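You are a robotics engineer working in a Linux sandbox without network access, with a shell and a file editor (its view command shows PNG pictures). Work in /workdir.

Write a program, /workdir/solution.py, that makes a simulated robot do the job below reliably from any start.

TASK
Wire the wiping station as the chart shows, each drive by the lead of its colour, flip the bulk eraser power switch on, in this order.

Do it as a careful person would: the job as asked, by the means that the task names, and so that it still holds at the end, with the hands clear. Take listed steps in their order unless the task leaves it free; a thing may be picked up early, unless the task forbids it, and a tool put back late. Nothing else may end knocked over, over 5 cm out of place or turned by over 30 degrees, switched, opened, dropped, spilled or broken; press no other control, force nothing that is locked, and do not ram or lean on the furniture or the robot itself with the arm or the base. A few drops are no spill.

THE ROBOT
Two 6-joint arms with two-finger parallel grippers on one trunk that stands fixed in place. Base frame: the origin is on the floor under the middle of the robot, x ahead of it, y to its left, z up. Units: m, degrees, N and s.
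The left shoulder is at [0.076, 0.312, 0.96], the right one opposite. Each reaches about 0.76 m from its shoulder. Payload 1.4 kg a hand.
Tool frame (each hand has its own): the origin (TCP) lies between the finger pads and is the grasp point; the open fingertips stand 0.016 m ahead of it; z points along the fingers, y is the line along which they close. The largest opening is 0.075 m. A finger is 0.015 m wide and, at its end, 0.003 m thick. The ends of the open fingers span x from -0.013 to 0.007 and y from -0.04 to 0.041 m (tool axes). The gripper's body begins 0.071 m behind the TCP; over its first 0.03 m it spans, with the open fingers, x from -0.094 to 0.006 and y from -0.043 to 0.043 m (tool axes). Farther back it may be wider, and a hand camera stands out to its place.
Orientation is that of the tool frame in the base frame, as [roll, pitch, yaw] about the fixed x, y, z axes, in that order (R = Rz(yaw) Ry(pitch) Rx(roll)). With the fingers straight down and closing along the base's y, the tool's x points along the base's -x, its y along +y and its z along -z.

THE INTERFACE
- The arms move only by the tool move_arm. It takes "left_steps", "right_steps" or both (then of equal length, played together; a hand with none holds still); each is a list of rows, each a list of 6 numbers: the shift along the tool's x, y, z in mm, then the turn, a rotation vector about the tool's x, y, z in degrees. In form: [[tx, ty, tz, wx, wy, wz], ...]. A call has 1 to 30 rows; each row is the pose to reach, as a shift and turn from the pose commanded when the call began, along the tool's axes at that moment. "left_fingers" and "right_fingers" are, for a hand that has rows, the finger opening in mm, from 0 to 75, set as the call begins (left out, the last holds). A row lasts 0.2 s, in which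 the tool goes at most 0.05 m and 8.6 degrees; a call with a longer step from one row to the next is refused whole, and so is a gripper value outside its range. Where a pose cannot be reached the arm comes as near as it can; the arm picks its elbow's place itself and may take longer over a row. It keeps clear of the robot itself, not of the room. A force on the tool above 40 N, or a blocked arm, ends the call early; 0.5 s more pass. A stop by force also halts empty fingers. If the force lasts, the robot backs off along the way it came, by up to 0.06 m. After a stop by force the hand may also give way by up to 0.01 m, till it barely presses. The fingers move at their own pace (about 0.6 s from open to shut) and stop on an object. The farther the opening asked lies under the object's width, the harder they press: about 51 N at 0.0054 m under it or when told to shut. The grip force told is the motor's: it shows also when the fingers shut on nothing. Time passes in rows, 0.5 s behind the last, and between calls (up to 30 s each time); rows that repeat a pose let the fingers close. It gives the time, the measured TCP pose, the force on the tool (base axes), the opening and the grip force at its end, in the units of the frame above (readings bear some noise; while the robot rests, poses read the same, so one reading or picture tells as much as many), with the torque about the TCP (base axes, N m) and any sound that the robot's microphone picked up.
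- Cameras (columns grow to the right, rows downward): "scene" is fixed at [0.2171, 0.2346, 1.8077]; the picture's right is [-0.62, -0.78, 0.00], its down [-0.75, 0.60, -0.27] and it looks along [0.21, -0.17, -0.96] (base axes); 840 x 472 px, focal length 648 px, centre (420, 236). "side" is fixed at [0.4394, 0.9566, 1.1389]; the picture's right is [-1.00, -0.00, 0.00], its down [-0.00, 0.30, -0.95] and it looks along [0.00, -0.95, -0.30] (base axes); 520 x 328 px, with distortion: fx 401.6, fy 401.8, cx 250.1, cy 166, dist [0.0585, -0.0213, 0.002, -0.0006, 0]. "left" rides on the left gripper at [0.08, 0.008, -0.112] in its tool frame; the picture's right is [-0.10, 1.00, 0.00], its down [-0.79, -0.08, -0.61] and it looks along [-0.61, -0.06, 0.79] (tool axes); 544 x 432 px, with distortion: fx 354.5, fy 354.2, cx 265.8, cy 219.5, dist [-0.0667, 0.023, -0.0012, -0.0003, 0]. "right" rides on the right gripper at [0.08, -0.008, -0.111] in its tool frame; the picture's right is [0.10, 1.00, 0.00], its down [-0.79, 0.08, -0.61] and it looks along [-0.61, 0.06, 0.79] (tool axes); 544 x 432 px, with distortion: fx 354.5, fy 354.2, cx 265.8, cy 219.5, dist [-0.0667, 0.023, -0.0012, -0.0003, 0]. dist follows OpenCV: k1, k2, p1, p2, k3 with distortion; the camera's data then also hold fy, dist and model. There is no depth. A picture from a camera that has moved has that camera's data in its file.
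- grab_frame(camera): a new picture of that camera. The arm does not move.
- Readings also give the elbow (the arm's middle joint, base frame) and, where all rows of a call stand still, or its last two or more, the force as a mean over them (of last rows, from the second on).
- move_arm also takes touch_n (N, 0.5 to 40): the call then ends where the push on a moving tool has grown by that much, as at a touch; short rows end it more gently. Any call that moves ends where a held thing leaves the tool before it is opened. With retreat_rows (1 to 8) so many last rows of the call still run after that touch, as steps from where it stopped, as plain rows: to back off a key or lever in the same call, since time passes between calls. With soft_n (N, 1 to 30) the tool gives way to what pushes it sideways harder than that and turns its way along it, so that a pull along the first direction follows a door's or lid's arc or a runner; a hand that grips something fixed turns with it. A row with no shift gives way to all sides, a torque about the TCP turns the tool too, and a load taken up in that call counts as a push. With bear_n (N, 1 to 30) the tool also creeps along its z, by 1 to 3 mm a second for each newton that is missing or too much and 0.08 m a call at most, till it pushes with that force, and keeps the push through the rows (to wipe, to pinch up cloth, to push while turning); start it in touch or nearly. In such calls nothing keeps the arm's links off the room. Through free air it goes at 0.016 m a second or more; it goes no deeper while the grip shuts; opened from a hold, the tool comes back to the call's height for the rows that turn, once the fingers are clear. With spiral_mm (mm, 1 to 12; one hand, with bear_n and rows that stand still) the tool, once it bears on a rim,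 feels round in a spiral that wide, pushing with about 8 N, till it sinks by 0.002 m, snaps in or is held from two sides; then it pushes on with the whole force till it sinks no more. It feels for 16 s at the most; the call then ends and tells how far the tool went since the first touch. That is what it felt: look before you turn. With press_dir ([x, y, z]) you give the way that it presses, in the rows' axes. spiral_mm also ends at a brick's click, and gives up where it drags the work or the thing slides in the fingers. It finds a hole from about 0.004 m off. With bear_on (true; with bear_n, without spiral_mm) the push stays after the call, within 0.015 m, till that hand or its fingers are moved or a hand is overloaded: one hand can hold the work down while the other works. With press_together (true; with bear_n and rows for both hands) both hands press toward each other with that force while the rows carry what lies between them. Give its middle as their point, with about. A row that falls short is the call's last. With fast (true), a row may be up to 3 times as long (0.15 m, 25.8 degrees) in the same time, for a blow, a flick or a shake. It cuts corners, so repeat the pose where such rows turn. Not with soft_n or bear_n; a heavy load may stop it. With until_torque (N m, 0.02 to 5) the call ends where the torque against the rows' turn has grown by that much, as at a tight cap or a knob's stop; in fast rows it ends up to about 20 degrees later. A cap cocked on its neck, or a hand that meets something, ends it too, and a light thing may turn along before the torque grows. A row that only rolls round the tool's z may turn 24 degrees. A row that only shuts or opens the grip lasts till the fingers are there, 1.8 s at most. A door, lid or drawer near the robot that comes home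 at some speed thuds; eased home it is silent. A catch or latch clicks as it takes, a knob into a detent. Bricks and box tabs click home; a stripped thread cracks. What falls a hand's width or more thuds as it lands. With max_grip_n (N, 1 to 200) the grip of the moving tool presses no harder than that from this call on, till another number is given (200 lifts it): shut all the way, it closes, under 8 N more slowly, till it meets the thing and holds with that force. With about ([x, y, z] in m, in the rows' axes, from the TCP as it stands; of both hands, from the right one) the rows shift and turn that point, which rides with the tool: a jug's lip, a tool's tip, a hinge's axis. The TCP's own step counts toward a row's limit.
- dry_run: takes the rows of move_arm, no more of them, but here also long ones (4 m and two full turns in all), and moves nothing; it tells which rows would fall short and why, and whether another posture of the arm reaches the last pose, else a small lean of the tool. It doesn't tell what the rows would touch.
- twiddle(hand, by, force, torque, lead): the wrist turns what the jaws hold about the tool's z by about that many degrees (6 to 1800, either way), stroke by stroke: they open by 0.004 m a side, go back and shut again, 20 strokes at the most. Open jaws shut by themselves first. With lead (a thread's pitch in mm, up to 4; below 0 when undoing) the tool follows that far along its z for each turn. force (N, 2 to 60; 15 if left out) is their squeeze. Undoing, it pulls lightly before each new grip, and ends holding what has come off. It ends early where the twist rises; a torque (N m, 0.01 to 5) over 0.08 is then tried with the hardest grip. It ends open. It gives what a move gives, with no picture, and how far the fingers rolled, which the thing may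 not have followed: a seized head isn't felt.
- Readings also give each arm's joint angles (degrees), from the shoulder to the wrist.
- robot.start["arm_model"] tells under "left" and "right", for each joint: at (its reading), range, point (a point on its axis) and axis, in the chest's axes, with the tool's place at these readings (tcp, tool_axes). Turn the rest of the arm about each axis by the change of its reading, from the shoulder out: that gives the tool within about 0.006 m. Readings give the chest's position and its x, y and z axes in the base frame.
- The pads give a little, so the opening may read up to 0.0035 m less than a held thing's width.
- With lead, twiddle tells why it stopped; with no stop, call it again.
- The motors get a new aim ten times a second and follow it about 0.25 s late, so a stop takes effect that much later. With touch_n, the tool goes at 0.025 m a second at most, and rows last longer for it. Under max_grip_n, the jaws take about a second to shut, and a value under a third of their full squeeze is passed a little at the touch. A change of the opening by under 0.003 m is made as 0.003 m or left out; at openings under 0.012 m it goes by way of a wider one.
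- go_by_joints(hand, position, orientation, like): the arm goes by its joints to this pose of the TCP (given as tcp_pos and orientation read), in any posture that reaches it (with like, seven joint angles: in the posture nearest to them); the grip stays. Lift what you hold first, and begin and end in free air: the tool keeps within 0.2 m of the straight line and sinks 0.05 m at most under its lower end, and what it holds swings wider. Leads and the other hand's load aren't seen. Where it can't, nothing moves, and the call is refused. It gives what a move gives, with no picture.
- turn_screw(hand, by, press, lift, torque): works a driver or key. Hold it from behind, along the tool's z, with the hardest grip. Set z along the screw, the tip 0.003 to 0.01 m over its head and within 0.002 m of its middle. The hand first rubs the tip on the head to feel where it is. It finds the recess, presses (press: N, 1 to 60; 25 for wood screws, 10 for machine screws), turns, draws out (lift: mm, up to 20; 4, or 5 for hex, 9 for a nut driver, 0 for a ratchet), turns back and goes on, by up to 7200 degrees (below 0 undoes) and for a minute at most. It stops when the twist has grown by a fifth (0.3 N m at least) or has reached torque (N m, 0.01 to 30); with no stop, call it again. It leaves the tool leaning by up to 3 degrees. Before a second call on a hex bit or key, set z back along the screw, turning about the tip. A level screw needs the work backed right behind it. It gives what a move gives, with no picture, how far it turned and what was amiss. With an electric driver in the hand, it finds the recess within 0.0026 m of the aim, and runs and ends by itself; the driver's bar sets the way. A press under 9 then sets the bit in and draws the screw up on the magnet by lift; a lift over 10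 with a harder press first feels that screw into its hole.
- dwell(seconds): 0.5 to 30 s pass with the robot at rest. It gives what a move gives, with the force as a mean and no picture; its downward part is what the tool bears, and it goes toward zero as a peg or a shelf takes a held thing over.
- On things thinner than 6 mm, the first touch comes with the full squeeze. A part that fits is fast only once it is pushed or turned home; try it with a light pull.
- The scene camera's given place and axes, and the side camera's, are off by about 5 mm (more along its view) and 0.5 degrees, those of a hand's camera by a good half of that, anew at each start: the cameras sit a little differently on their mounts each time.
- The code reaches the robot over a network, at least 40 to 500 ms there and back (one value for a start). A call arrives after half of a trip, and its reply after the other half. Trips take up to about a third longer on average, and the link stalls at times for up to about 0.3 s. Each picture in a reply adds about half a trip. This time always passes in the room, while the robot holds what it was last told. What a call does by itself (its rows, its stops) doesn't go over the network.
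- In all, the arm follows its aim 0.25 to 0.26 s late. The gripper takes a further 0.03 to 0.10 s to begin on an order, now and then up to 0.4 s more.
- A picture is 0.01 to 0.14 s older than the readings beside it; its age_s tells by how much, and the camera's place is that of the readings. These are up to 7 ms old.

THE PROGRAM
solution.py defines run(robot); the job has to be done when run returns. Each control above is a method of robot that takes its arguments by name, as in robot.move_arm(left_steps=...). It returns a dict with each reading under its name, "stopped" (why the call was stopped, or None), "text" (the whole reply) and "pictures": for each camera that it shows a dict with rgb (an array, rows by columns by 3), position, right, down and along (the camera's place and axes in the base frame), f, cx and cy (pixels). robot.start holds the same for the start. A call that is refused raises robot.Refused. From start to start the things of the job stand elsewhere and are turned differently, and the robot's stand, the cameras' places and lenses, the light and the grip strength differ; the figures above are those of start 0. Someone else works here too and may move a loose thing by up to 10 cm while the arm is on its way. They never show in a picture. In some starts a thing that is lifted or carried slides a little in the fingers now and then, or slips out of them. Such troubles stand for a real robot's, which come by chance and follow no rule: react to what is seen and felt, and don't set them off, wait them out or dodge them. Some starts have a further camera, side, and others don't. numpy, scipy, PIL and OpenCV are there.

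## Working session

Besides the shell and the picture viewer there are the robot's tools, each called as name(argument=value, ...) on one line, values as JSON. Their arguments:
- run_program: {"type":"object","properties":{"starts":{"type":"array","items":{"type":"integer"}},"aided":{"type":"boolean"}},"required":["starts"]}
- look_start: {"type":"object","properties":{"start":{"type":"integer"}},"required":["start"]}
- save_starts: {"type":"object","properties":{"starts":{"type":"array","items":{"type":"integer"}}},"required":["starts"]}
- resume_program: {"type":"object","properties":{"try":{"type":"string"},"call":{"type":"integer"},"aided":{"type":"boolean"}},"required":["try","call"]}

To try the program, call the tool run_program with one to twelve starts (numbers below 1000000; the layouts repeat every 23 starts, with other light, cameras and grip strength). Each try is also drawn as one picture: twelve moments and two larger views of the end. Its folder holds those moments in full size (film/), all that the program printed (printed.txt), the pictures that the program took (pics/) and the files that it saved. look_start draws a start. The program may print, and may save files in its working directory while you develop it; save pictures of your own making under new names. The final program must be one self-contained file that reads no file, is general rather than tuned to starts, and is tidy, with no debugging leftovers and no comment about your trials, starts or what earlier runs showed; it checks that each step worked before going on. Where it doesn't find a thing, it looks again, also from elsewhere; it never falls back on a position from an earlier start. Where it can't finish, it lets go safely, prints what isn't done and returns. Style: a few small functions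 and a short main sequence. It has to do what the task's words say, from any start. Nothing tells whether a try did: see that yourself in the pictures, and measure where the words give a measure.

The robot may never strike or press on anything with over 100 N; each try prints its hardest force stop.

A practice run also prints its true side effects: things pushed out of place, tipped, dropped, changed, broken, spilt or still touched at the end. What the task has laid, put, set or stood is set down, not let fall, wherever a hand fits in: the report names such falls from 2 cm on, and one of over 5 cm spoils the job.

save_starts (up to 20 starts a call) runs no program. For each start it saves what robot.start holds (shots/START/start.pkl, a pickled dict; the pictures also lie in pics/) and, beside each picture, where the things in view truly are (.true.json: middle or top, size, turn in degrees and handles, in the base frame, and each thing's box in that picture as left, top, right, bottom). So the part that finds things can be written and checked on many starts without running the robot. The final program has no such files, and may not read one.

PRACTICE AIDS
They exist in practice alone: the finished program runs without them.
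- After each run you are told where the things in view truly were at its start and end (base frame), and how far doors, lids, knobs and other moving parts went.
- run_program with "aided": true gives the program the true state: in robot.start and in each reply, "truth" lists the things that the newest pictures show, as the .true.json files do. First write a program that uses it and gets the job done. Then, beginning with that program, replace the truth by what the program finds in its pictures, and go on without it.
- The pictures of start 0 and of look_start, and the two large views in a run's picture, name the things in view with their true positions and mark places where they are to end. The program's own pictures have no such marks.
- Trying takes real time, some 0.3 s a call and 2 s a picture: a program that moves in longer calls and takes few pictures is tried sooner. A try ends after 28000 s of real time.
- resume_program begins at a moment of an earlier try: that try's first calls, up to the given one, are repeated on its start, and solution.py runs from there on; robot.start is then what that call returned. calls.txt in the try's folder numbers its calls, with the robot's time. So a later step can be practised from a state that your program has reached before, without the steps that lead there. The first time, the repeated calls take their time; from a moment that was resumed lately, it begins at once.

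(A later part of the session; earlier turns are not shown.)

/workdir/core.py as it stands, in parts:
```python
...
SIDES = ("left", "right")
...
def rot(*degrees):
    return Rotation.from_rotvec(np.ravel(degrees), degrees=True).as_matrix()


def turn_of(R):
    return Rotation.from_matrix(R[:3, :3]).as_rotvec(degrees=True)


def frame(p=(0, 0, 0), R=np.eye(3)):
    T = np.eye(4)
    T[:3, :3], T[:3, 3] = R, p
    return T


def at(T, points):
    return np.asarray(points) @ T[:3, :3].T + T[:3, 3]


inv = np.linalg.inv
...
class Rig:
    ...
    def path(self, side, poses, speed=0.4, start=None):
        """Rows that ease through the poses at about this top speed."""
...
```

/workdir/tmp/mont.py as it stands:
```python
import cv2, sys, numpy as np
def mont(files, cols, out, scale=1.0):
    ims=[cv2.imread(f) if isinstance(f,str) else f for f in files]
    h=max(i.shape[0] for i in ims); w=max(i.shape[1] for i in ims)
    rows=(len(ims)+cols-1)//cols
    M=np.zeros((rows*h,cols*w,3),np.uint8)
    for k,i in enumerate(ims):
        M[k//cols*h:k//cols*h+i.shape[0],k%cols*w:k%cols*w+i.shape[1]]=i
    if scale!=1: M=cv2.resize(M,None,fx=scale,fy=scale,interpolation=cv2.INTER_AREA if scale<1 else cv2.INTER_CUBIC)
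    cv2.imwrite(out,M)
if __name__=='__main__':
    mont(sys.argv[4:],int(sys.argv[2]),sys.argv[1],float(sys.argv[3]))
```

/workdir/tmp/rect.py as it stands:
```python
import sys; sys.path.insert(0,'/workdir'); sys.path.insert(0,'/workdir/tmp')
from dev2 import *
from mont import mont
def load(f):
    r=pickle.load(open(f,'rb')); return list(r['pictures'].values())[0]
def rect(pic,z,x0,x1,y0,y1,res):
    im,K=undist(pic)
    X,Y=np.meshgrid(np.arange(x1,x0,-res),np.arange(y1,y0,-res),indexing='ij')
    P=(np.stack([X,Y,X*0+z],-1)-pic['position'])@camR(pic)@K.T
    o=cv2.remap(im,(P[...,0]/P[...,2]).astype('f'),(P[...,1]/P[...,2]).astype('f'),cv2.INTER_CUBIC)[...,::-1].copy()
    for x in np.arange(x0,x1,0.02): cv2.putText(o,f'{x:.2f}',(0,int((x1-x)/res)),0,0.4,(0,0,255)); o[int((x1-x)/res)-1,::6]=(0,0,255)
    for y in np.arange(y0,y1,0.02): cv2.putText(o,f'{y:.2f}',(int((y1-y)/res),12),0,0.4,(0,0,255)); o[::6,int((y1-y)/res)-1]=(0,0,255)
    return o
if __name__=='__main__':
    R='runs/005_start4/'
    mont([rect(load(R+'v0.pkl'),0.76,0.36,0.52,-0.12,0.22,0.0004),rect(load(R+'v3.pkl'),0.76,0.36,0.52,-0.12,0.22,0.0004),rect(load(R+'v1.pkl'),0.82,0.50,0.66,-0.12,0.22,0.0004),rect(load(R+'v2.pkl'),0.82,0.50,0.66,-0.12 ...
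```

```bash
cd /workdir && cat devx.py && cat solution.py && cat tmp/show.py && ls runs shots shots/0 shots/0/pics
```

```text
import sys, pickle, time, numpy as np, cv2
np.set_printoptions(precision=4, suppress=True, linewidth=170)
def tolog(): sys.stdout=open('log.txt','w',buffering=1)
class Rec:
    """wraps the robot: records replies, logs calls"""
    def __init__(s,robot,verbose=True):
        s.r=robot; s.start=robot.start; s.Refused=robot.Refused; s.last=robot.start; s.n=0; s.t0=time.time(); s.verbose=verbose; s.tag=''; s.truth=[]
        s.f=open('rec.pkl','wb'); pickle.dump(('start',{},robot.start),s.f)
    def __getattr__(s,name):
        def call(**k):
            r=getattr(s.r,name)(**k); s.n+=1
            pickle.dump((name,k,r),s.f); s.f.flush()
            if 'left_tcp_pos' in r:
                s.last=r
                if s.verbose or r['stopped'] or r.get('heard'):
                    hs=[h for h in ('left','right') if h+'_steps' in k or k.get('hand')==h]
                    print(f"  #{s.n} {name[:4]} t={r['t']} ({time.time()-s.t0:.0f}s)",*[f"{h[0]}:{r[h+'_tcp_pos']} w={r[h+'_grip_width']} F={r[h+'_ft_force']}" for h in hs],r['stopped'] or '',r.get('heard') or '')
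            if name=='grab_frame':
                tr=r.get('truth') or []; s.truth=tr['things'] if isinstance(tr,dict) else tr
                pickle.dump(dict(r,last={a:b for a,b in s.last.items() if a!='pictures'},tag=s.tag),open(f"p{s.n:03d}{s.tag}.pkl",'wb'))
            return r
        return call
    def snap(s,cam,tag=''):
        s.tag='_'+cam[0]+tag; r=s.grab_frame(camera=cam); s.tag=''; return r
    def plugs(s,col): return [t for t in s.truth if t['name']==col+' drive plug']
import sys
sys.path.insert(0,'/workdir')
from core import *
from devx import *
GRIP=np.array([-0.0065,0,0.011])
def find(rb,col,cams):
    for c in cams:
        rb.snap(c,'t')
        if rb.plugs(col): return rb.plugs(col)
def hang(rb,col,B,tag):
    rb.snap(B,tag); P=rb.plugs(col)
    if not P or min(t['centre'][2] for t in P)>1.0: rb.snap('scene',tag); P=rb.plugs(col)
    t=min(P,key=lambda t:t['centre'][2]); print('   hang',tag,t['centre'],t['yaw'],t['tilt']); return t
def catch(rb,rig,col,B,errs,tag):
    s=SIGN[B]; t=hang(rb,col,B,tag+'a')
    yaw=(t['yaw']-90+s*60+90)%180-90-s*60
    def G(c,yw,back=0):
        T=tool([0,0,0],yw,54); T[:3,3]=np.array(c)-T[:3,:3]@GRIP-rot(0,0,yw)@[back,0,0]; return T
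    print('yaw',yaw,slack(B,G(t['centre'],yaw)))
    for k,dy in enumerate((-30,30)):
        if slack(B,G(t['centre'],yaw+dy,.04))>3: rig.move(B,G(t['centre'],yaw+dy,.04)); t=hang(rb,col,B,tag+f'v{k}')
    for e in errs:
        yw=yaw+e
        if slack(B,G(t['centre'],yw,.04))<3: continue
        rig.move(B,G(t['centre'],yw,.04),fingers=50); t=hang(rb,col,B,tag+'b')
        rig.move(B,G(np.array(t['centre'])+[0,0,.003],yw),settle=True,speed=.15); t0=hang(rb,col,B,tag+'c')
        w=rig.grip(B,0); t1=hang(rb,col,B,tag+'d'); T=rig.pose(B)
        hy=np.degrees(np.arctan2(T[1,1],T[0,1]))
        print('  ERR',e,'width',w,'yaw before/after',round((t0['yaw']-hy+90)%180-90),round((t1['yaw']-hy+90)%180-90),'in tool',(at(inv(T),t1['centre'])*1000).round(1))
        if e!=0: rig.grip(B,50); rig.move(B,G(t['centre'],yw,.04))
def run(robot):
    tolog(); rb=Rec(robot); rig=Rig(rb)
    import os; n=int(os.getcwd().split('start')[-1]); col={0:'red',1:'yellow',3:'blue',4:'white',5:'green',6:'red'}[n]
    import json,glob
    P=[t for f in glob.glob(f'/workdir/shots/{n}/pics/*.true.json') for t in json.load(open(f))['things'] if t['name']==col+' drive plug']
    t=min(P,key=lambda t:t['centre'][0]); A='left' if t['centre'][1]>0 else 'right'; B=OTHER[A]; s=SIGN[A]
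    hd=(t['yaw']+270)%360-180; p=np.array(t['centre'])-rot(0,0,hd)@[0.05,0,0.004]; best=[]
    for off in range(-50,51,10):
        for lean in (0,10,20,30,40):
            T=tool(p,hd+off,lean)@frame([-.005,0,-.016])
            if min(slack(A,frame([0,0,dz])@T) for dz in (0,.06))>12: best.append((abs(off)+lean*.1,off,lean,T))
    _,off,lean,T=min(best,key=lambda b:b[0]); print(col,A,p,hd,off,lean)
    up=lambda T,z: frame([0,0,z])@T
    rig.play({A:rig.path(A,[up(T,.06)]),B:rig.path(B,[tool([0.38,-s*0.16,0.92],s*70,54)])},{A:30,B:50})
    rb.snap(A,'hover'); rb.snap(B,'bg')
    rig.move(A,up(T,.025),settle=True); rb.snap(A,'low')
    rig.play({A:rig.path(A,[up(T,-.002)],.1)+[pushing(A,up(T,-.002),[0,0,.016],[0,0,-2])]}); rb.snap(A,'down')
    print('pinch',rig.grip(A,0)); rb.snap(A,'shut')
    hold=lambda h: tool([0.38,0,1.15],-SIGN[h]*70,62)
    mid=tool([0.42,s*0.25,1.10],-s*60,55)
    rig.move(A,up(T,.06),mid,hold(A),speed=.25); rb.snap('scene','h'); rb.dwell(seconds=1); rb.snap(A,'held')
    catch(rb,rig,col,B,(20,-35,0),'1'); rb.snap('scene','c')
    rig.grip(A,40); rig.move(A,rig.aimed(A)@frame([0,0,-.05]),tool([0.36,s*0.2,1.1],-s*70,62))
    rig.play({B:rig.path(B,[hold(B)],.2),A:rig.path(A,[tool([0.38,s*0.16,0.92],-s*70,54)])}); rb.dwell(seconds=1); rb.snap('scene','h2'); rb.snap(B,'held')
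    catch(rb,rig,col,A,(-20,10,0),'2'); rb.snap('scene','c2')
import sys,pickle,cv2,glob,numpy as np
sys.path.insert(0,'/workdir/tmp')
from mont import mont
def img(f,flip=True):
    r=pickle.load(open(f,'rb')); k,p=list(r['pictures'].items())[0]; im=p['rgb'][...,::-1]
    if flip and k in('left','right'): im=im[::-1,::-1]
    im=im.copy()
    if k=='scene': im=cv2.resize(im,(544,306),interpolation=cv2.INTER_AREA)
    cv2.putText(im,f.replace('runs/','').replace('.pkl',''),(3,14),0,.5,(0,0,0),3); cv2.putText(im,f.replace('runs/','').replace('.pkl',''),(3,14),0,.5,(0,255,255),1)
    return im
if __name__=='__main__':
    mont([img(f) for f in sys.argv[3:]],int(sys.argv[1]),'/workdir/tmp/a.png',float(sys.argv[2]))
runs:
003_start0
004_start4
005_start4
006_start1
006_start2
007_start1
007_start2
008_start4
009_start4
009_start7
010_start4
011_start4
012_start4
013_start4
014_start4
015_start4
016_start1
016_start3
016_start4
016_start6

shots:
0
1
10
11
12
13
14
15
16
17
18
19
2
20
21
22
3
4
5
6
7
8
9

shots/0:
pics
start.pkl

shots/0/pics:
000_left.json
000_left.png
000_left.true.json
000_right.json
000_right.png
000_right.true.json
000_scene.json
000_scene.png
000_scene.true.json
000_side.json
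000_side.png
000_side.true.json
```

View /workdir/start0/pics/000_scene.png

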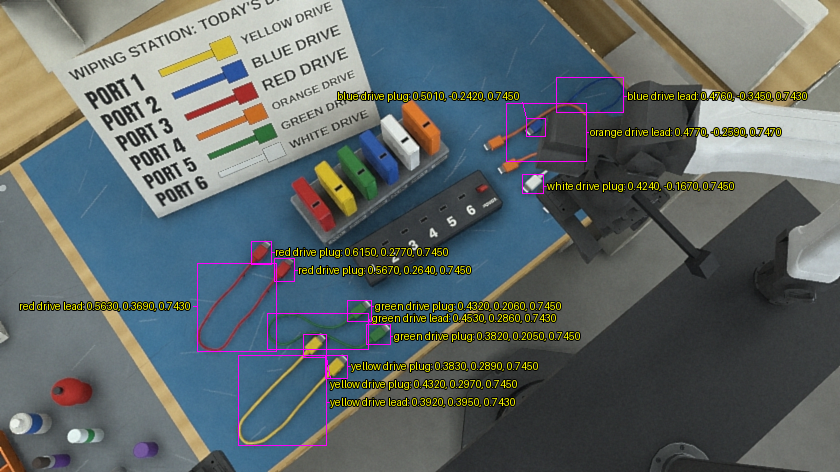

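```bash
cd /workdir && ls runs/016_start1 runs/015_start4 runs/014_start4 runs/003_start0 runs/005_start4 && cat tmp/dims.py && cat tmp/mont.py && cat shots/0/pics/000_scene.true.json | head -c 3500; cat shots/0/pics/000_left.json
```

```text
runs/003_start0:
a0.pkl
a0.png
a1.pkl
a1.png
a2.pkl
a2.png
a3.pkl
a3.png
a4.pkl
a4.png
a5.pkl
a5.png
a6.pkl
a6.png
a7.pkl
a7.png
a8.pkl
a8.png
calls.txt
film
film.png
pics
printed.txt
s8.pkl
s8.png
solution.py

runs/005_start4:
c0.pkl
c0.png
c1.pkl
c1.png
c2.pkl
c2.png
c3.pkl
c3.png
c4.pkl
c4.png
c5.pkl
c5.png
c6.pkl
c6.png
c7.pkl
c7.png
calls.txt
film
film.png
g0.pkl
g0.png
g1.pkl
g1.png
pics
printed.txt
r0.pkl
r0.png
r1.pkl
r1.png
r2.pkl
r2.png
r3.pkl
r3.png
r4.pkl
r4.png
r5.pkl
r5.png
s1.pkl
s1.png
sc0.pkl
sc0.png
sc1.pkl
sc1.png
sc2.pkl
sc2.png
sc3.pkl
sc3.png
sc4.pkl
sc4.png
sc5.pkl
sc5.png
sd0.pkl
sd0.png
sd1.pkl
sd1.png
sd2.pkl
sd2.png
sd3.pkl
sd3.png
sd4.pkl
sd4.png
sd5.pkl
sd5.png
solution.py
v0.pkl
v0.png
v1.pkl
v1.png
v2.pkl
v2.png
v3.pkl
v3.png
v4.pkl
v4.png
v5.pkl
v5.png

runs/014_start4:
0a.pkl
0a.png
0b.pkl
0b.png
0c.pkl
0c.png
0d.pkl
0d.png
1a.pkl
1a.png
1b.pkl
1b.png
1c.pkl
1c.png
1d.pkl
1d.png
2a.pkl
2a.png
2b.pkl
2b.png
2c.pkl
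2c.png
2d.pkl
2d.png
3a.pkl
3a.png
3b.pkl
3b.png
3c.pkl
3c.png
3d.pkl
3d.png
4a.pkl
4a.png
4b.pkl
4b.png
4c.pkl
4c.png
4d.pkl
4d.png
5a.pkl
5a.png
5b.pkl
5b.png
5c.pkl
5c.png
5d.pkl
5d.png
6a.pkl
6a.png
6b.pkl
6b.png
6c.pkl
6c.png
6d.pkl
6d.png
7a.pkl
7a.png
7b.pkl
7b.png
7c.pkl
7c.png
7d.pkl
7d.png
calls.txt
film
film.png
log.txt
pics
printed.txt
solution.py
x.pkl
x.png

runs/015_start4:
0a.pkl
0a.png
0b.pkl
0b.png
0d.pkl
0d.png
1a.pkl
1a.png
1b.pkl
1b.png
1d.pkl
1d.png
2a.pkl
2a.png
2b.pkl
2b.png
2d.pkl
2d.png
3a.pkl
3a.png
3b.pkl
3b.png
3d.pkl
3d.png
4a.pkl
4a.png
4b.pkl
4b.png
4d.pkl
4d.png
5a.pkl
5a.png
5b.pkl
5b.png
5d.pkl
5d.png
6a.pkl
6a.png
6b.pkl
6b.png
6c.pkl
6c.png
6d.pkl
6d.png
7a.pkl
7a.png
7b.pkl
7b.png
7c.pkl
7c.png
7d.pkl
7d.png
8a.pkl
8a.png
8b.pkl
8b.png
8c.pkl
8c.png
8d.pkl
8d.png
9a.pkl
9a.png
9b.pkl
9b.png
9c.pkl
9c.png
9d.pkl
9d.png
calls.txt
film
film.png
log.txt
pics
printed.txt
solution.py
x.pkl
x.png

runs/016_start1:
calls.txt
film
film.png
log.txt
p004_lhover.pkl
p005_rbg.pkl
p007_llow.pkl
p009_ldown.pkl
p011_lshut.pkl
p013_sh.pkl
p015_lheld.pkl
p016_r1a.pkl
p018_r1v0.pkl
p020_r1v1.pkl
p022_r1b.pkl
p024_r1c.pkl
p026_r1d.pkl
p030_r1b.pkl
p032_r1c.pkl
p034_r1d.pkl
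p038_r1b.pkl
p040_r1c.pkl
p042_r1d.pkl
p043_sc.pkl
p048_sh2.pkl
p049_rheld.pkl
p050_l2a.pkl
p051_s2a.pkl
p053_l2v1.pkl
p054_s2v1.pkl
p055_sc2.pkl
pics
printed.txt
rec.pkl
solution.py
import sys; sys.path.insert(0,'/workdir'); sys.path.insert(0,'/workdir/tmp')
from dev2 import *
from rect import load, mont
from scipy.optimize import least_squares
import itertools
def T(p=(0,0,0),R=np.eye(3)):
    M=np.eye(4); M[:3,:3]=R; M[:3,3]=p; return M
def ap(M,P): return P@M[:3,:3].T+M[:3,3]
def block(lo,hi,c):
    lo=np.array(lo);hi=np.array(hi); m=(lo+hi)/2;h=(hi-lo)/2
    return np.array([m+np.array(s)*(h-c*(1-np.eye(3)[k])) for s in itertools.product((-1,1),repeat=3) for k in range(3)])
D0=dict(hp=.038,hz=.028,hf=-.0505,hb=.026,hl=.116,hr=-.1475,hc=.002,sw=.0138,sh=.0064,dp=.0437,dz=.102,df=-.027,db=.045,dw=.021,dc=.002,rz=.026,rf=-.045,rb=.055,rl=.132,rc=.003)
names=list(D0)
def rectv(y,z,D): return np.array([[a*D['sh']/2,y+b*D['sw']/2,z] for a,b in ((-1,-1),(-1,1),(1,1),(1,-1))])
def bodies(D):
    B=[(0,'hub',block([D['hf'],D['hr'],0],[D['hb'],D['hl'],D['hz']],D['hc'])),(1,'rack',block([D['rf'],-D['rl'],0],[D['rb'],D['rl'],D['rz']],D['rc']))]
    B.append((0,'crease',np.array([[D['hf']+D['hc']/2,D['hr']+.004,D['hz']-D['hc']/2],[D['hf']+D['hc']/2,D['hl']-.004,D['hz']-D['hc']/2]])))
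    for i in range(6):
        y=(2.5-i)*D['dp']
        B.append((1,'drive',block([D['df'],y-D['dw']/2,D["rz"]-.01],[D['db'],y+D['dw']/2,D['dz']],D['dc'])))
        B.append((1,'sock',rectv(y,D['dz'],D))); B.append((0,'sock',rectv((2.5-i)*D['hp'],D['hz'],D)))
    return B
def hidden(P,eye,boxes):
    out=np.zeros(len(P),bool)
    for M,V in boxes:
        Mi=np.linalg.inv(M); lo=V.min(0)+.0012; hi=V.max(0)-.0012
        a=ap(Mi,P); d=ap(Mi,eye)-a
        t1=(lo-a)/d; t2=(hi-a)/d
        tn=np.minimum(t1,t2).max(1); tf=np.maximum(t1,t2).min(1)
        out|=(tn<tf)&(tf>0)&(tn<1)
    return out
def proj(K,C,P):
    Q=ap(np.linalg.inv(C),P)@K.T; return Q[...,:2]/Q[...,2:]
GM=np.zeros((432,544),np.uint8)
cv2.fillPoly(GM,[np.array([[180,178],[194,190],[196,388],[280,388],[280,345],[376,338],[358,175],[372,166],[460,275],[544,330],[544,432],[70,432],[30,350],[110,270]])],1)
def run(sets):
    views=[]
    for si,(files,_) in enumerate(sets):
        for f in files:
            pic=load(f); im,K=undist(pic); views.append((si,im.astype('f'),K,T(pic['position'],Rot.from_matrix(camR(pic)).as_matrix()),f))
    nd=len(names); ns=len(sets)
    x0=np.r_[[D0[n] for n in names],np.concatenate([s[1] for s in sets]),np.zeros(6*len(views))]
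    def unpack(x):
        D=dict(zip(names,x[:nd])); o=x[nd:nd+6*ns].reshape(ns,2,3); c=x[nd+6*ns:].reshape(-1,6)
        O=[[T([a[0],a[1],.74],rv([0,0,np.degrees(a[2])])) for a in s] for s in o]
        C=[v[3]@T(k[:3],Rot.from_rotvec(k[3:]).as_matrix()) for v,k in zip(views,c)]
        return D,O,C
    x=x0.copy()
    for it,rng in enumerate([8,8,8,6,6,5,4,4,3,3,3,2,2,2,2]):
        D,O,C=unpack(x); B=bodies(D); obs=[]; ims=[]
        for vi,(si,im,K,_,f) in enumerate(views):
            boxes=[(O[si][b[0]],b[2]) for b in B if b[1] in('hub','rack','drive')]
            g=cv2.GaussianBlur(im,(0,0),0.7); dr=cv2.resize(im[...,::-1].astype(np.uint8),None,fx=2,fy=2,interpolation=cv2.INTER_CUBIC)
            for bi,(oi,kind,V) in enumerate(B):
                W=ap(O[si][oi],V)
                if ap(np.linalg.inv(C[vi]),W)[:,2].min()<0.02: continue
                uv=proj(K,C[vi],W); h=cv2.convexHull(uv.astype('f'),returnPoints=False).ravel()
                for a,b in list(zip(h,np.roll(h,-1)))[:1 if kind=='crease' else 99]:
                    L=np.linalg.norm(uv[b]-uv[a]); n=int(L/(3 if kind=='sock' else 6))
                    if n<1: continue
                    if kind in ("hub","rack") and max(V[a,2],V[b,2])<V[:,2].min()+.004 and kind!='crease': continue
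                    t=(np.arange(n)+.5)/n; P=W[a]+t[:,None]*(W[b]-W[a]); u=proj(K,C[vi],P)
                    nr=np.array([uv[b,1]-uv[a,1],uv[a,0]-uv[b,0]])/L
                    ok=(u>6).all(1)&(u<[538,426]).all(1)
                    ok[ok]=GM[u[ok,1].astype(int),u[ok,0].astype(int)]==0
                    ok&=~hidden(P,C[vi][:3,3],boxes)
                    if not ok.any(): continue
                    t=t[ok];u=u[ok]
                    s=np.arange(-rng-1,rng+1.01,.25); S=(u[:,None]+s[:,None]*nr).astype('f')
                    pr=cv2.remap(g,S[...,0],S[...,1],cv2.INTER_CUBIC)
                    if kind=='sock' and rng<5:
                        m=pr.min(2); e=2*m[:,4:-4]-m[:,8:]-m[:,:-8]
                    elif kind=='drive' and rng<5 and np.ptp(np.median(pr[:,0],0))>25:
                        ch=pr/(pr.sum(2,keepdims=True)+20); e=np.linalg.norm(pr[:,8:]-pr[:,:-8],axis=2)
                    else: e=np.linalg.norm(pr[:,8:]-pr[:,:-8],axis=2)
                    k=(e*np.exp(-.5*(s[4:-4]/rng)**2)).argmax(1); good=(e[np.arange(len(k)),k]>8)&(k>0)&(k<e.shape[1]-1)
                    d=s[4:-4][k]
                    obs.append((vi,si,bi,a,b,t[good],nr,u[good]@nr+d[good]))
                    for q,dd,gg in zip(u,d,good): cv2.circle(dr,tuple(((q*2+.5)*8).astype(int)),8,(255,0,255) if gg and abs(dd)<1 else (0,0,255),-1,cv2.LINE_AA,3)
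            ims.append(dr)
        def res(x,raw=False):
            D,O,C=unpack(x); B=bodies(D); Ms={}
            r=[]
            for vi,si,bi,a,b,t,nr,tg in obs:
                oi,_,V=B[bi]
                if (vi,oi) not in Ms: Ms[vi,oi]=views[vi][2]@(np.linalg.inv(C[vi])@O[si][oi])[:3]
                M=Ms[vi,oi]; Q=(V[a]+t[:,None]*(V[b]-V[a]))@M[:,:3].T+M[:,3]; r.append(Q[:,:2]@nr/Q[:,2]-tg)
            return np.concatenate(r)
        sig=np.r_[[1e-5 if n in ("hp","dc","hc","rc") and (it<8 or n=="hp") else .0003 if it<2 else .004 for n in names],np.full(6*ns,.05),np.tile([.003]*3+[.02]*3,len(views))]
        r0=res(x); J=np.stack([(res(x+1e-6*e)-r0)/1e-6 for e in np.eye(len(x))],1); dx=np.zeros(len(x))
        for k in range(8):
            r=r0+J@dx; w=1/(1+(r/(rng/6))**2)/(rng/2)**2
            dx=-np.linalg.solve(J.T@(J*w[:,None])+np.diag(1/sig**2),J.T@(w*r0)+(x-x0)/sig**2)
        x=x+dx; print(it,len(r0),np.median(abs(r0)))
    print({n:round(v*1000,2) for n,v in zip(names,map(float,x))}); print(x[nd:nd+6*ns].reshape(-1,3)); print((x[nd+6*ns:].reshape(-1,6)*([1000]*3+[57.3]*3)).round(1))
    pickle.dump((unpack(x),[v[4] for v in views]),open('tmp/dims.pkl','wb'))
    return ims
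if __name__=='__main__':
    R='runs/005_start4/'
    ims=run([([R+f'v{i}.pkl' for i in range(6)],[0.478,0.0573,-0.098,0.587,0.05,0.054])])
    mont([ims[i] for i in (1,2,3,4)],2,"tmp/a.png",0.75)
import cv2, sys, numpy as np
def mont(files, cols, out, scale=1.0):
    ims=[cv2.imread(f) if isinstance(f,str) else f for f in files]
    h=max(i.shape[0] for i in ims); w=max(i.shape[1] for i in ims)
    rows=(len(ims)+cols-1)//cols
    M=np.zeros((rows*h,cols*w,3),np.uint8)
    for k,i in enumerate(ims):
        M[k//cols*h:k//cols*h+i.shape[0],k%cols*w:k%cols*w+i.shape[1]]=i
    if scale!=1: M=cv2.resize(M,None,fx=scale,fy=scale,interpolation=cv2.INTER_AREA if scale<1 else cv2.INTER_CUBIC)
    cv2.imwrite(out,M)
if __name__=='__main__':
    mont(sys.argv[4:],int(sys.argv[2]),sys.argv[1],float(sys.argv[3]))
{"time_s": 0.0, "things": [{"name": "red drive lead", "centre": [0.563, 0.369, 0.743], "corners": [[0.61, 0.296, 0.745], [0.56, 0.437, 0.742], [0.523, 0.422, 0.742], [0.562, 0.282, 0.745]], "top_z": 0.745, "box": [197, 263, 276, 351]}, {"name": "red drive plug", "centre": [0.567, 0.264, 0.745], "size": [0.017, 0.01, 0.043], "yaw": -164.0, "tilt": 90, "foot_top_z": [0.74, 0.75], "box": [274, 258, 294, 281]}, {"name": "red drive plug", "centre": [0.615, 0.277, 0.745], "size": [0.017, 0.01, 0.043], "yaw": -164.0, "tilt": 90, "foot_top_z": [0.74, 0.75], "box": [251, 241, 271, 264]}, {"name": "yellow drive lead", "centre": [0.392, 0.395, 0.743], "corners": [[0.429, 0.316, 0.745], [0.399, 0.465, 0.742], [0.37, 0.462, 0.742], [0.38, 0.309, 0.745]], "top_z": 0.745, "box": [238, 355, 326, 445]}, {"name": "yellow drive plug", "centre": [0.383, 0.289, 0.745], "size": [0.017, 0.01, 0.043], "yaw": -172.0, "tilt": 90, "foot_top_z": [0.74, 0.75], "box": [325, 355, 347, 378]}, {"name": "yellow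 drive plug", "centre": [0.432, 0.297, 0.745], "size": [0.017, 0.01, 0.043], "yaw": -172.0, "tilt": 90, "foot_top_z": [0.74, 0.75], "box": [303, 334, 326, 357]}, {"name": "green drive lead", "centre": [0.453, 0.286, 0.743], "corners": [[0.508, 0.323, 0.742], [0.485, 0.345, 0.742], [0.382, 0.224, 0.745], [0.431, 0.226, 0.745]], "top_z": 0.745, "box": [267, 313, 368, 349]}, {"name": "green drive plug", "centre": [0.382, 0.205, 0.745], "size": [0.017, 0.01, 0.043], "yaw": -178.0, "tilt": 90, "foot_top_z": [0.74, 0.75], "box": [366, 324, 390, 344]}, {"name": "green drive plug", "centre": [0.432, 0.206, 0.745], "size": [0.017, 0.01, 0.043], "yaw": -178.0, "tilt": 90, "foot_top_z": [0.74, 0.75], "box": [347, 300, 371, 321]}, {"name": "blue drive lead", "centre": [0.476, -0.345, 0.743], "corners": [[0.492, -0.411, 0.742], [0.501, -0.261, 0.745], [0.451, -0.262, 0.745], [0.457, -0.41, 0.742]], "top_z": 0.745, "box": [556, 77, 623, 112]}, {"name": "blue drive plug", "centre": [0.451, -0.242, 0.745], "size": [0.017, 0.01, 0.043], "yaw": 0.0, "tilt": 90, "foot_top_z": [0.74, 0.75]}, {"name": "blue drive plug", "centre": [0.501, -0.242, 0.745], "size": [0.017, 0.01, 0.043], "yaw": 0.0, "tilt": 90, "foot_top_z": [0.74, 0.75], "box": [526, 118, 545, 136]}, {"name": "white drive lead", "centre": [0.407, -0.271, 0.743], "corners": [[0.436, -0.331, 0.742], [0.425, -0.186, 0.745], [0.375, -0.19, 0.745], [0.397, -0.336, 0.742]], "top_z": 0.745}, {"name": "white drive plug", "centre": [0.374, -0.17, 0.745], "size": [0.017, 0.01, 0.043], "yaw": 4.0, "tilt": 90, "foot_top_z": [0.74, 0.75]}, {"name": "white drive plug", "centre": [0.424, -0.167, 0.745], "size": [0.017, 0.01, 0.043], "yaw": 4.0, "tilt": 90, "foot_top_z": [0.74, 0.75], "box": [522, 174, 543, 193]}, {"name": "orange drive lead",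 "centre": [0.477, -0.259, 0.747], "corners": [[0.518, -0.184, 0.745], [0.469, -0.175, 0.745], [0.441, -0.312, 0.747], [0.493, -0.318, 0.746]], "top_z": 0.753, "box": [506, 103, 586, 161]}]}{"position": [0.1685, 0.486, 1.1125], "right": [0.0878, 0.9961, 0.0062], "down": [0.7909, -0.0734, 0.6075], "along": [0.6056, -0.0484, -0.7942], "f": 354.5, "cx": 265.8, "cy": 219.5, "fy": 354.2, "dist": [-0.0667, 0.023, -0.0012, -0.0003, 0], "model": "radial", "age_s": 0.023}
```

```bash
cd /workdir && python tmp/show.py 4 0.8 runs/016_start1/p0{04,07,09,11,13,15,16,18,20,22,24,26,38,40,42,43}*.pkl; cat runs/015_start4/solution.py
```

```text
import sys, os
sys.path.insert(0,'/workdir')
from dev3 import *
def run(robot):
    tolog(); t0=time.time()
    d=Dev(robot); L=Arm(d,'left'); rng=np.random.default_rng(1)
    R0=toolR(4,54); p=np.array([0.5796,0.0659,0.8725]); L.cp,L.cR=p,R0
    tip=np.array([0.0132,0,0.0222]); S=np.array([0.585,0.0697,0.844]); Y=rv([0,0,4])
    def Q(t,R,F=(0,0,0)):
        q=ik('left',t-R@tip,R); return q+loadq('left',q,Y@np.array(F,float),tip)
    def tilt(roll,pitch): return Y@rv([roll,0,0])@rv([0,pitch,0])@Y.T@R0
    def show(n,R):
        r=d.snap('left',n); t=min(plugs(r,'green'),key=lambda t:np.linalg.norm(t['centre']-S))
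        ax=L.pose()[1]@R0.T@[0,0,1]; e=(np.array(t['centre'])-ax*0.0215-S)*1000
        print('   ',n,'tip err',e.round(1),'read',((L.pose()[0]+L.pose()[1]@tip-S)*1000).round(1),'tilt',t['tilt'],'yaw',t['yaw'],round(time.time()-t0),d.last['t']); return e
    for k,(roll,pitch,oy) in enumerate([(0,0,0),(0,0,1.5),(0,0,-1.5),(0,-5,0),(0,-5,1.5),(0,-5,-1.5),(8,-4,2),(8,-4,3.5),(8,0,2),(8,0,3.5)]):
        R=tilt(roll,pitch)   # roll>0: the -y end is low
        off=np.array([0.0035,oy/1000,0]); print(k,roll,pitch,off*1000)
        t=S+off+[0.003,-0.001,0.0]
        settle(L,t+[0,0,0.007]-R@tip,R)
        rowsq(L,[Q(t,R,[0,0,-f]) for f in (0,2,4,4)],quiet=True); show(f'{k}a',R)
        r=rowsq(L,[Q(t,R,[-f,0,-4]) for f in (3,5,7,9,11,13,13)]+[Q(t-[0.004,0,0],R,[0,0,-4])],quiet=True); e=show(f'{k}b',R)
        t=t-[0.004,0,0]
        if roll:
            r=rowsq(L,[Q(t,R,[0,-2.5,-f]) for f in (4,0,0,6,0,0,6,0,0,6)],quiet=True); print(txt(r)); show(f'{k}c',R)
        r=rowsq(L,[Q(t,tilt(roll*(1-a),pitch*(1-a)),[0,0,-4-5*a]) for a in (.33,.66,1)]+[Q(t,R0,[0,0,-9])]*2+[Q(t,R0,[0,0,-2])],quiet=True); print(txt(r)); e=show(f'{k}d',R0)
        for f in (4,7,10):
            if e[2]<-1: rowsq(L,[Q(t,R0,[0,0,f])]*2+[Q(t+[0,0,0.01],R0)],quiet=True); e=show('x',R0)
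        rowsq(L,[Q(t+[0,0,0.015],R0)],quiet=True)
```

View /workdir/tmp/a.png

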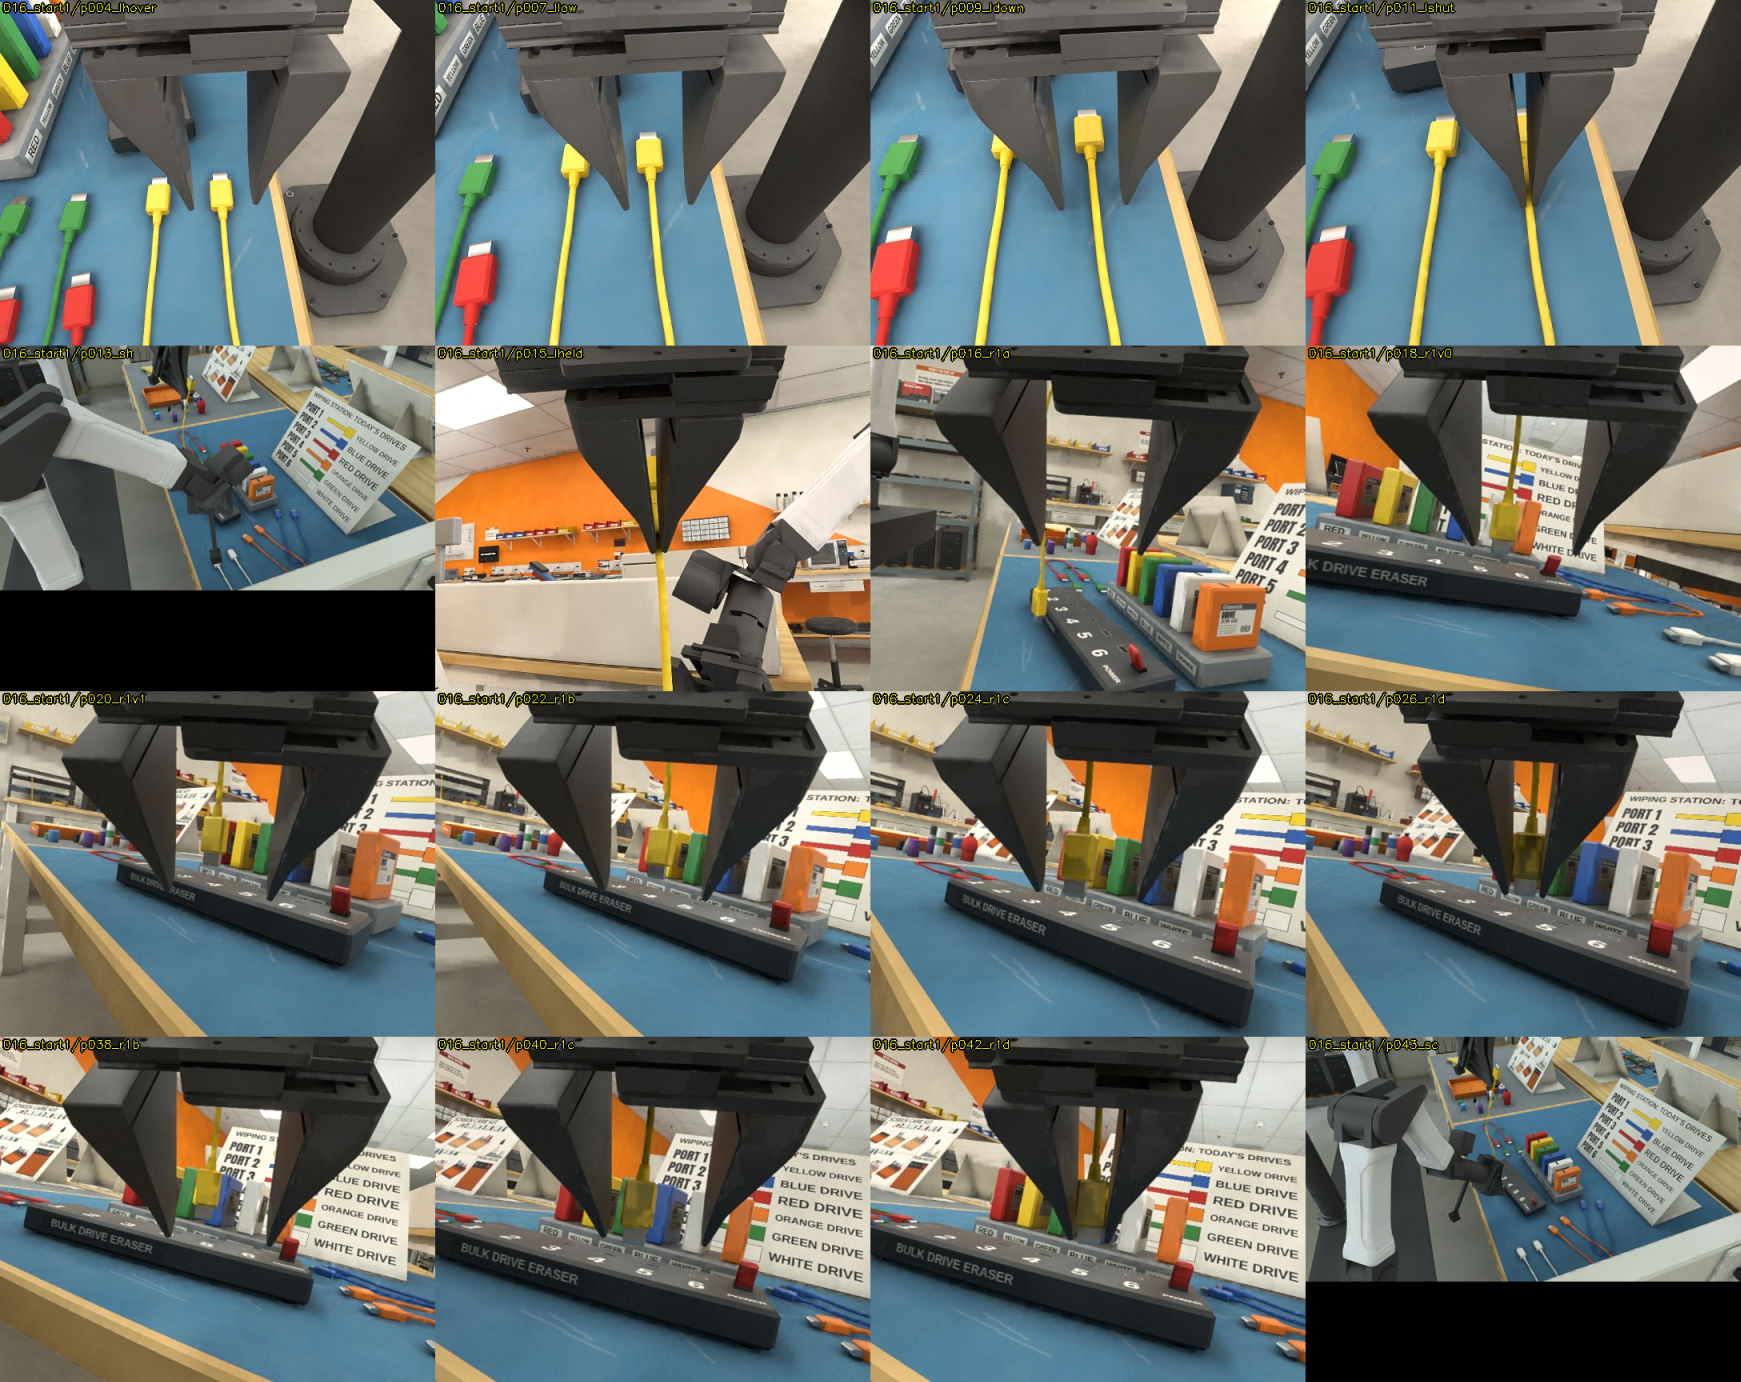

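```bash
cd /workdir
cat > tmp/g1.py <<'EOF'
import pickle,cv2,numpy as np,sys
sys.path.insert(0,'tmp')
from mont import mont
ims=[]
for side in ('left','right'):
    A=np.array([pickle.load(open(f'shots/{n}/start.pkl','rb'))['pictures'][side]['rgb'] for n in range(23)])
    ims.append(np.median(A,0).astype('u1')[::-1,::-1,::-1]); ims.append(A[3][::-1,::-1,::-1])
ims=[((i/255.)**.6*255).astype('u1') for i in ims]
mont(ims,2,'tmp/a.png',1.6)
EOF
python tmp/g1.py
```

```text
(no output)
```

View /workdir/tmp/a.png

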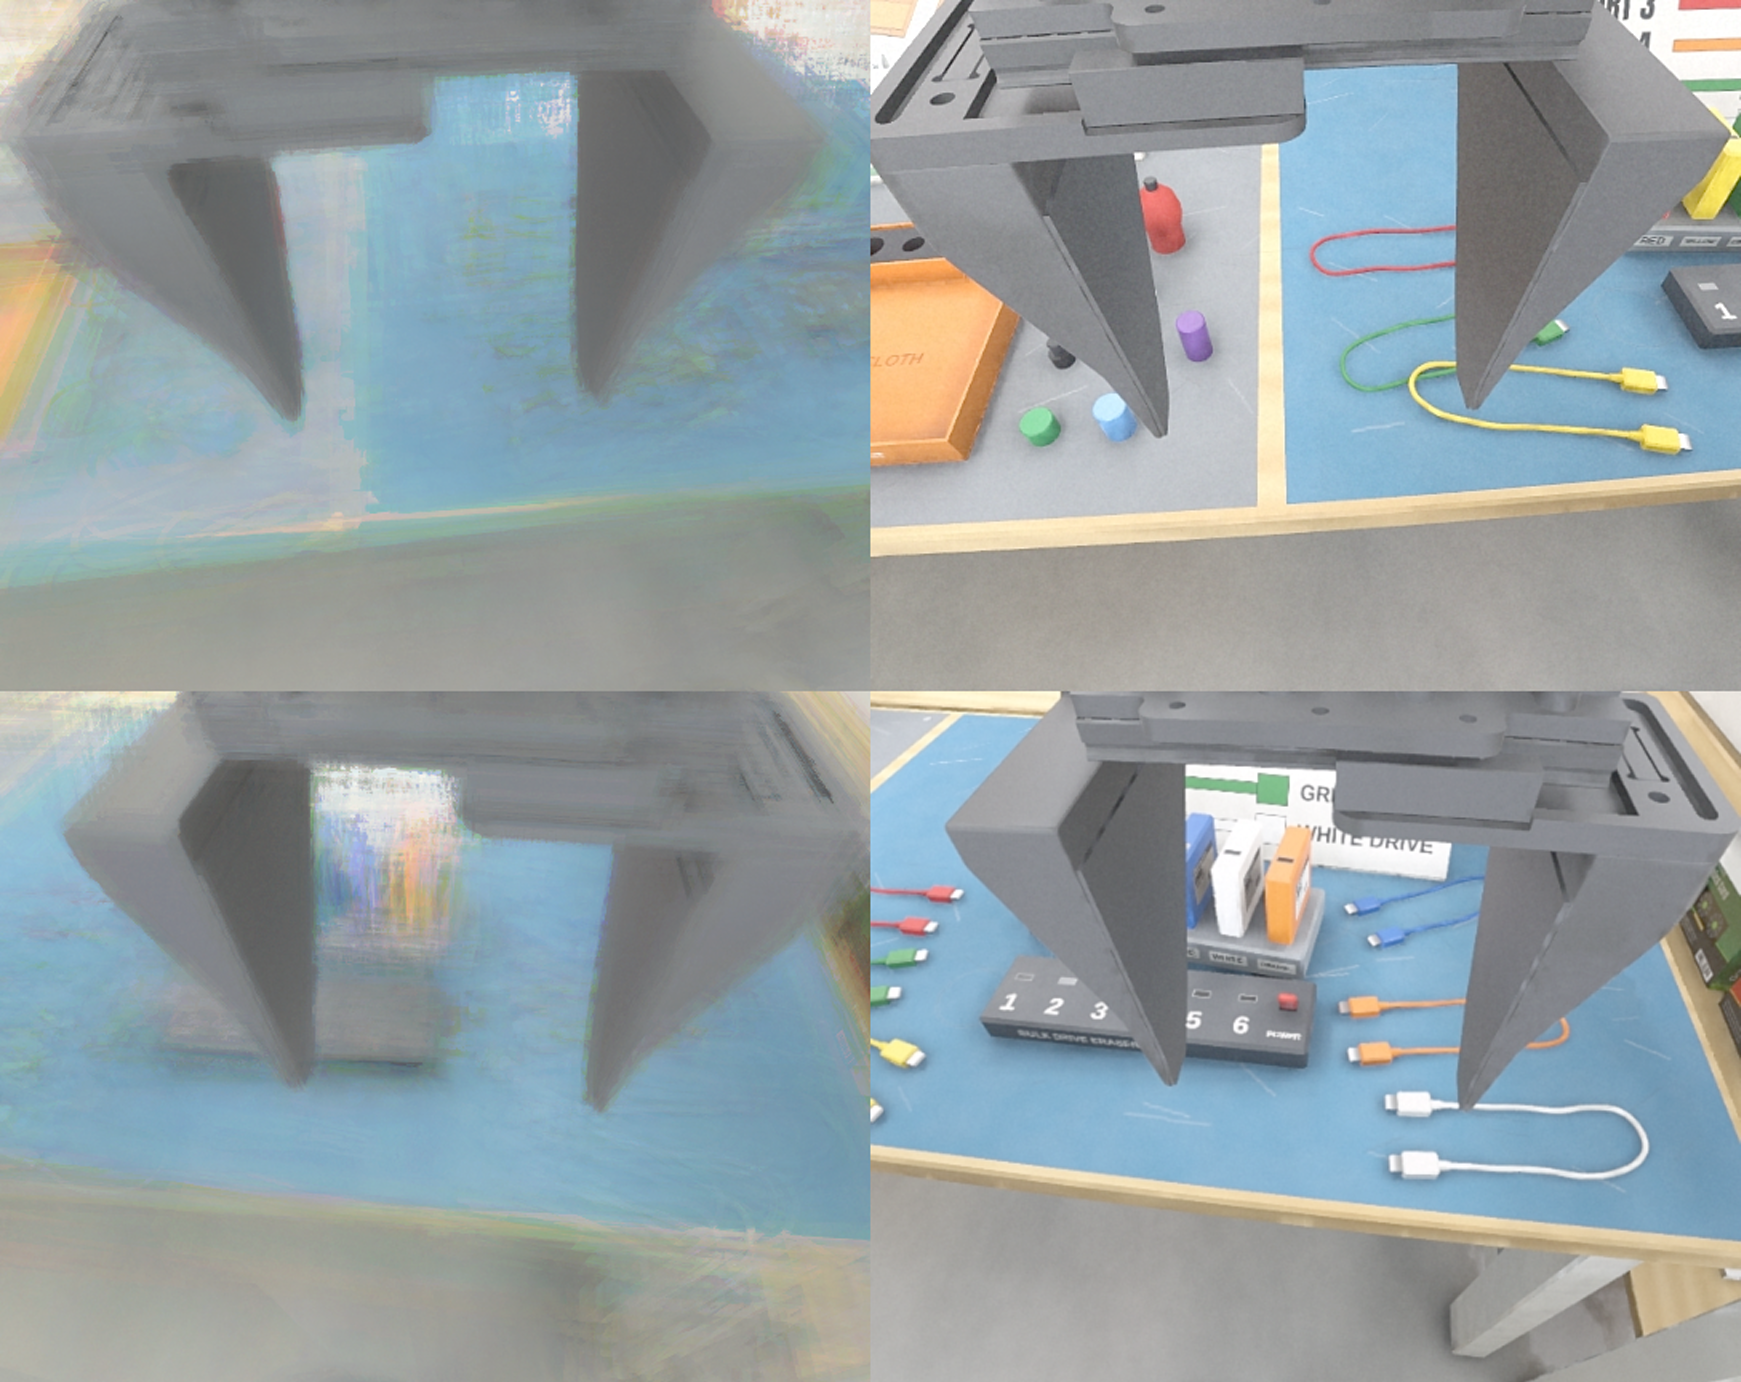

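```bash
cd /workdir && python - <<'EOF'
import pickle,numpy as np
from core import *
np.set_printoptions(precision=4,suppress=True,linewidth=170)
r=pickle.load(open('runs/016_start1/p004_lhover.pkl','rb')); print(r.keys()); print({k:v for k,v in r['pictures']['left'].items() if k!='rgb'}); print(r['text'][:300])
for side in SIDES:
  Ms=[]
  for n in range(23):
    s=pickle.load(open(f'shots/{n}/start.pkl','rb')); p=s['pictures'][side]
    T=frame(s[side+'_tcp_pos'],Rotation.from_euler('xyz',s[side+'_orientation'],degrees=True).as_matrix())
    C=frame(p['position'],np.array([p['right'],p['down'],p['along']]).T); M=inv(T)@C; Ms.append(np.r_[M[:3,3]*1000,turn_of(M),p['f'],p['cx'],p['cy'],p['dist'][0]])
  print(np.mean(Ms,0),np.std(Ms,0))
# lead extents
import json,glob
P=[]
for n in range(23):
    th={}
    for f in glob.glob(f'shots/{n}/pics/*.true.json'):
        for t in json.load(open(f))['things']:
            if 'lead' in t['name']: th[t['name']]=t
    for t in th.values(): P+=t['corners']
P=np.array(P)
for s in (1,-1):
    Q=P[P[:,1]*s>0]; print(np.percentile(Q,[0,2,50,98,100],axis=0))
EOF
```

```text
dict_keys(['stopped', 'text', 'taken', 'truth', 'pictures', 'last', 'tag'])
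{'position': array([0.368 , 0.3552, 0.9336]), 'right': array([ 0.9962, -0.0876,  0.0072]), 'down': array([-0.0732, -0.7825,  0.6182]), 'along': array([-0.0485, -0.6164, -0.786 ]), 'f': 354.5, 'cx': 265.8, 'cy': 219.5, 'fy': 354.2, 'dist': array([-0.0667,  0.023 , -0.0012, -0.0003,  0.    ]), 'model': 'radial', 'age_s': 0.047}
taken
[  80.1215    7.8732 -111.448   -28.4137  -31.3697   91.7637  354.5     265.8     219.5      -0.0667] [0.3927 0.3191 0.1156 0.0728 0.0639 0.0518 0.     0.     0.     0.    ]
[  79.9318   -7.7835 -111.8333  -30.543   -27.7075   81.0959  354.5     265.8     219.5      -0.0667] [1.1115 0.9601 0.1624 0.0575 0.0605 0.0545 0.     0.     0.     0.    ]
[[0.288  0.126  0.741 ]
 [0.321  0.225  0.742 ]
 [0.4905 0.335  0.745 ]
 [0.702  0.477  0.745 ]
 [0.754  0.492  0.75  ]]
[[ 0.282  -0.412   0.741 ]
 [ 0.3225 -0.3835  0.742 ]
 [ 0.498  -0.2615  0.745 ]
 [ 0.6735 -0.1335  0.746 ]
 [ 0.705  -0.104   0.747 ]]
```

```bash
cd /workdir && cat > vis.py <<'EOF'
from core import *


class View:
    """A picture of a hand camera, with the hand's pose as it was read."""

    def __init__(self, picture, mount, shift=(0, 0, 0)):
        axes = Rotation.from_matrix(np.transpose([picture[k] for k in ("right", "down", "along")])).as_matrix()
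        self.hand = frame(picture["position"], axes) @ inv(mount)
        self.eye = self.hand @ frame(shift) @ mount
        self.rgb = np.float32(picture["rgb"])
        self.lens = picture
        self.free = np.ones(self.rgb.shape[:2], np.float32)

    def pixels(self, points):
        p = at(inv(self.eye), points)
        x, y = (p[..., k] / np.maximum(p[..., 2], 0.005) for k in (0, 1))
        k1, k2, p1, p2, k3 = self.lens["dist"]
        r = np.minimum(x * x + y * y, 2)
        bulge = 1 + r * (k1 + r * (k2 + r * k3)) + 2 * (p1 * y + p2 * x)
        return np.stack([self.lens["f"] * (x * bulge + p2 * r) + self.lens["cx"],
                         self.lens["fy"] * (y * bulge + p1 * r) + self.lens["cy"]], -1)


def sample(image, pixels):
    flat = np.float32(pixels).reshape(len(pixels), -1, 2)
    return cv2.remap(image, flat, None, cv2.INTER_LINEAR).reshape(pixels.shape[:-1] + image.shape[2:])
EOF
cat > dv.py <<'EOF'
import pickle,sys,glob,json,time
sys.path.insert(0,'/workdir/tmp')
from vis import *
from mont import mont
np.set_printoptions(precision=4,suppress=True,linewidth=170)
MOUNT={'left':frame([.08,.008,-.1115],rot(-28.4137,-31.3697,91.7637)),'right':frame([.08,-.008,-.1115],rot(-30.543,-27.7075,81.0959))}
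def startview(n,side):
    s=pickle.load(open(f'/workdir/shots/{n}/start.pkl','rb')); return View(s['pictures'][side],MOUNT[side])
def load(f):
    r=pickle.load(open(f,'rb')); side,p=list(r['pictures'].items())[0]; return side,p,r
class Draw:
    def __init__(s,v,k=2,gamma=1): s.v=v; s.k=k; s.im=cv2.resize(((np.clip(v.rgb,0,255)[::-1,::-1,::-1]/255)**gamma*255).astype('u1'),None,fx=k,fy=k,interpolation=cv2.INTER_CUBIC)
    def uv(s,u): return (np.array(s.v.rgb.shape[1::-1])-.5-np.asarray(u))*s.k-.5
    def dots(s,U,c=(255,0,255),r=1):
        for u in s.uv(U).reshape(-1,2): cv2.circle(s.im,tuple(int(a) for a in np.clip(u*16,-1e6,1e6)),int(r*16),c,-1,cv2.LINE_AA,4)
        return s
    def line(s,U,c=(255,0,255),closed=False): cv2.polylines(s.im,[np.int32(s.uv(U)*16)],closed,c,1,cv2.LINE_AA,4); return s
    def crop(s,u,w,h):
        c=s.uv(u); s.im=cv2.getRectSubPix(s.im,(w,h),(float(int(c[0]))+.5,float(int(c[1]))+.5)); return s
    def text(s,t,y=14):
        cv2.putText(s.im,t,(3,y),0,.45,(0,0,0),3); cv2.putText(s.im,t,(3,y),0,.45,(0,255,255),1); return s
EOF
cat > tmp/g2.py <<'EOF'
import sys; sys.path.insert(0,'/workdir')
from dv import *
ims=[]
for n in (3,5):
  v=startview(n,'left')
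  for s in (1,-1):
    d=Draw(v,7,.6); tip=at(v.hand,[[.007,s*.0375,.016],[-.013,s*.0375,.016],[.007,s*.0405,.016]])
    d.dots(v.pixels(tip),r=3).crop(v.pixels(tip[0])+[0,40],430,800); ims.append(d.im)
mont(ims,4,'tmp/a.png',1)
EOF
python tmp/g2.py
```

```text
(no output)
```

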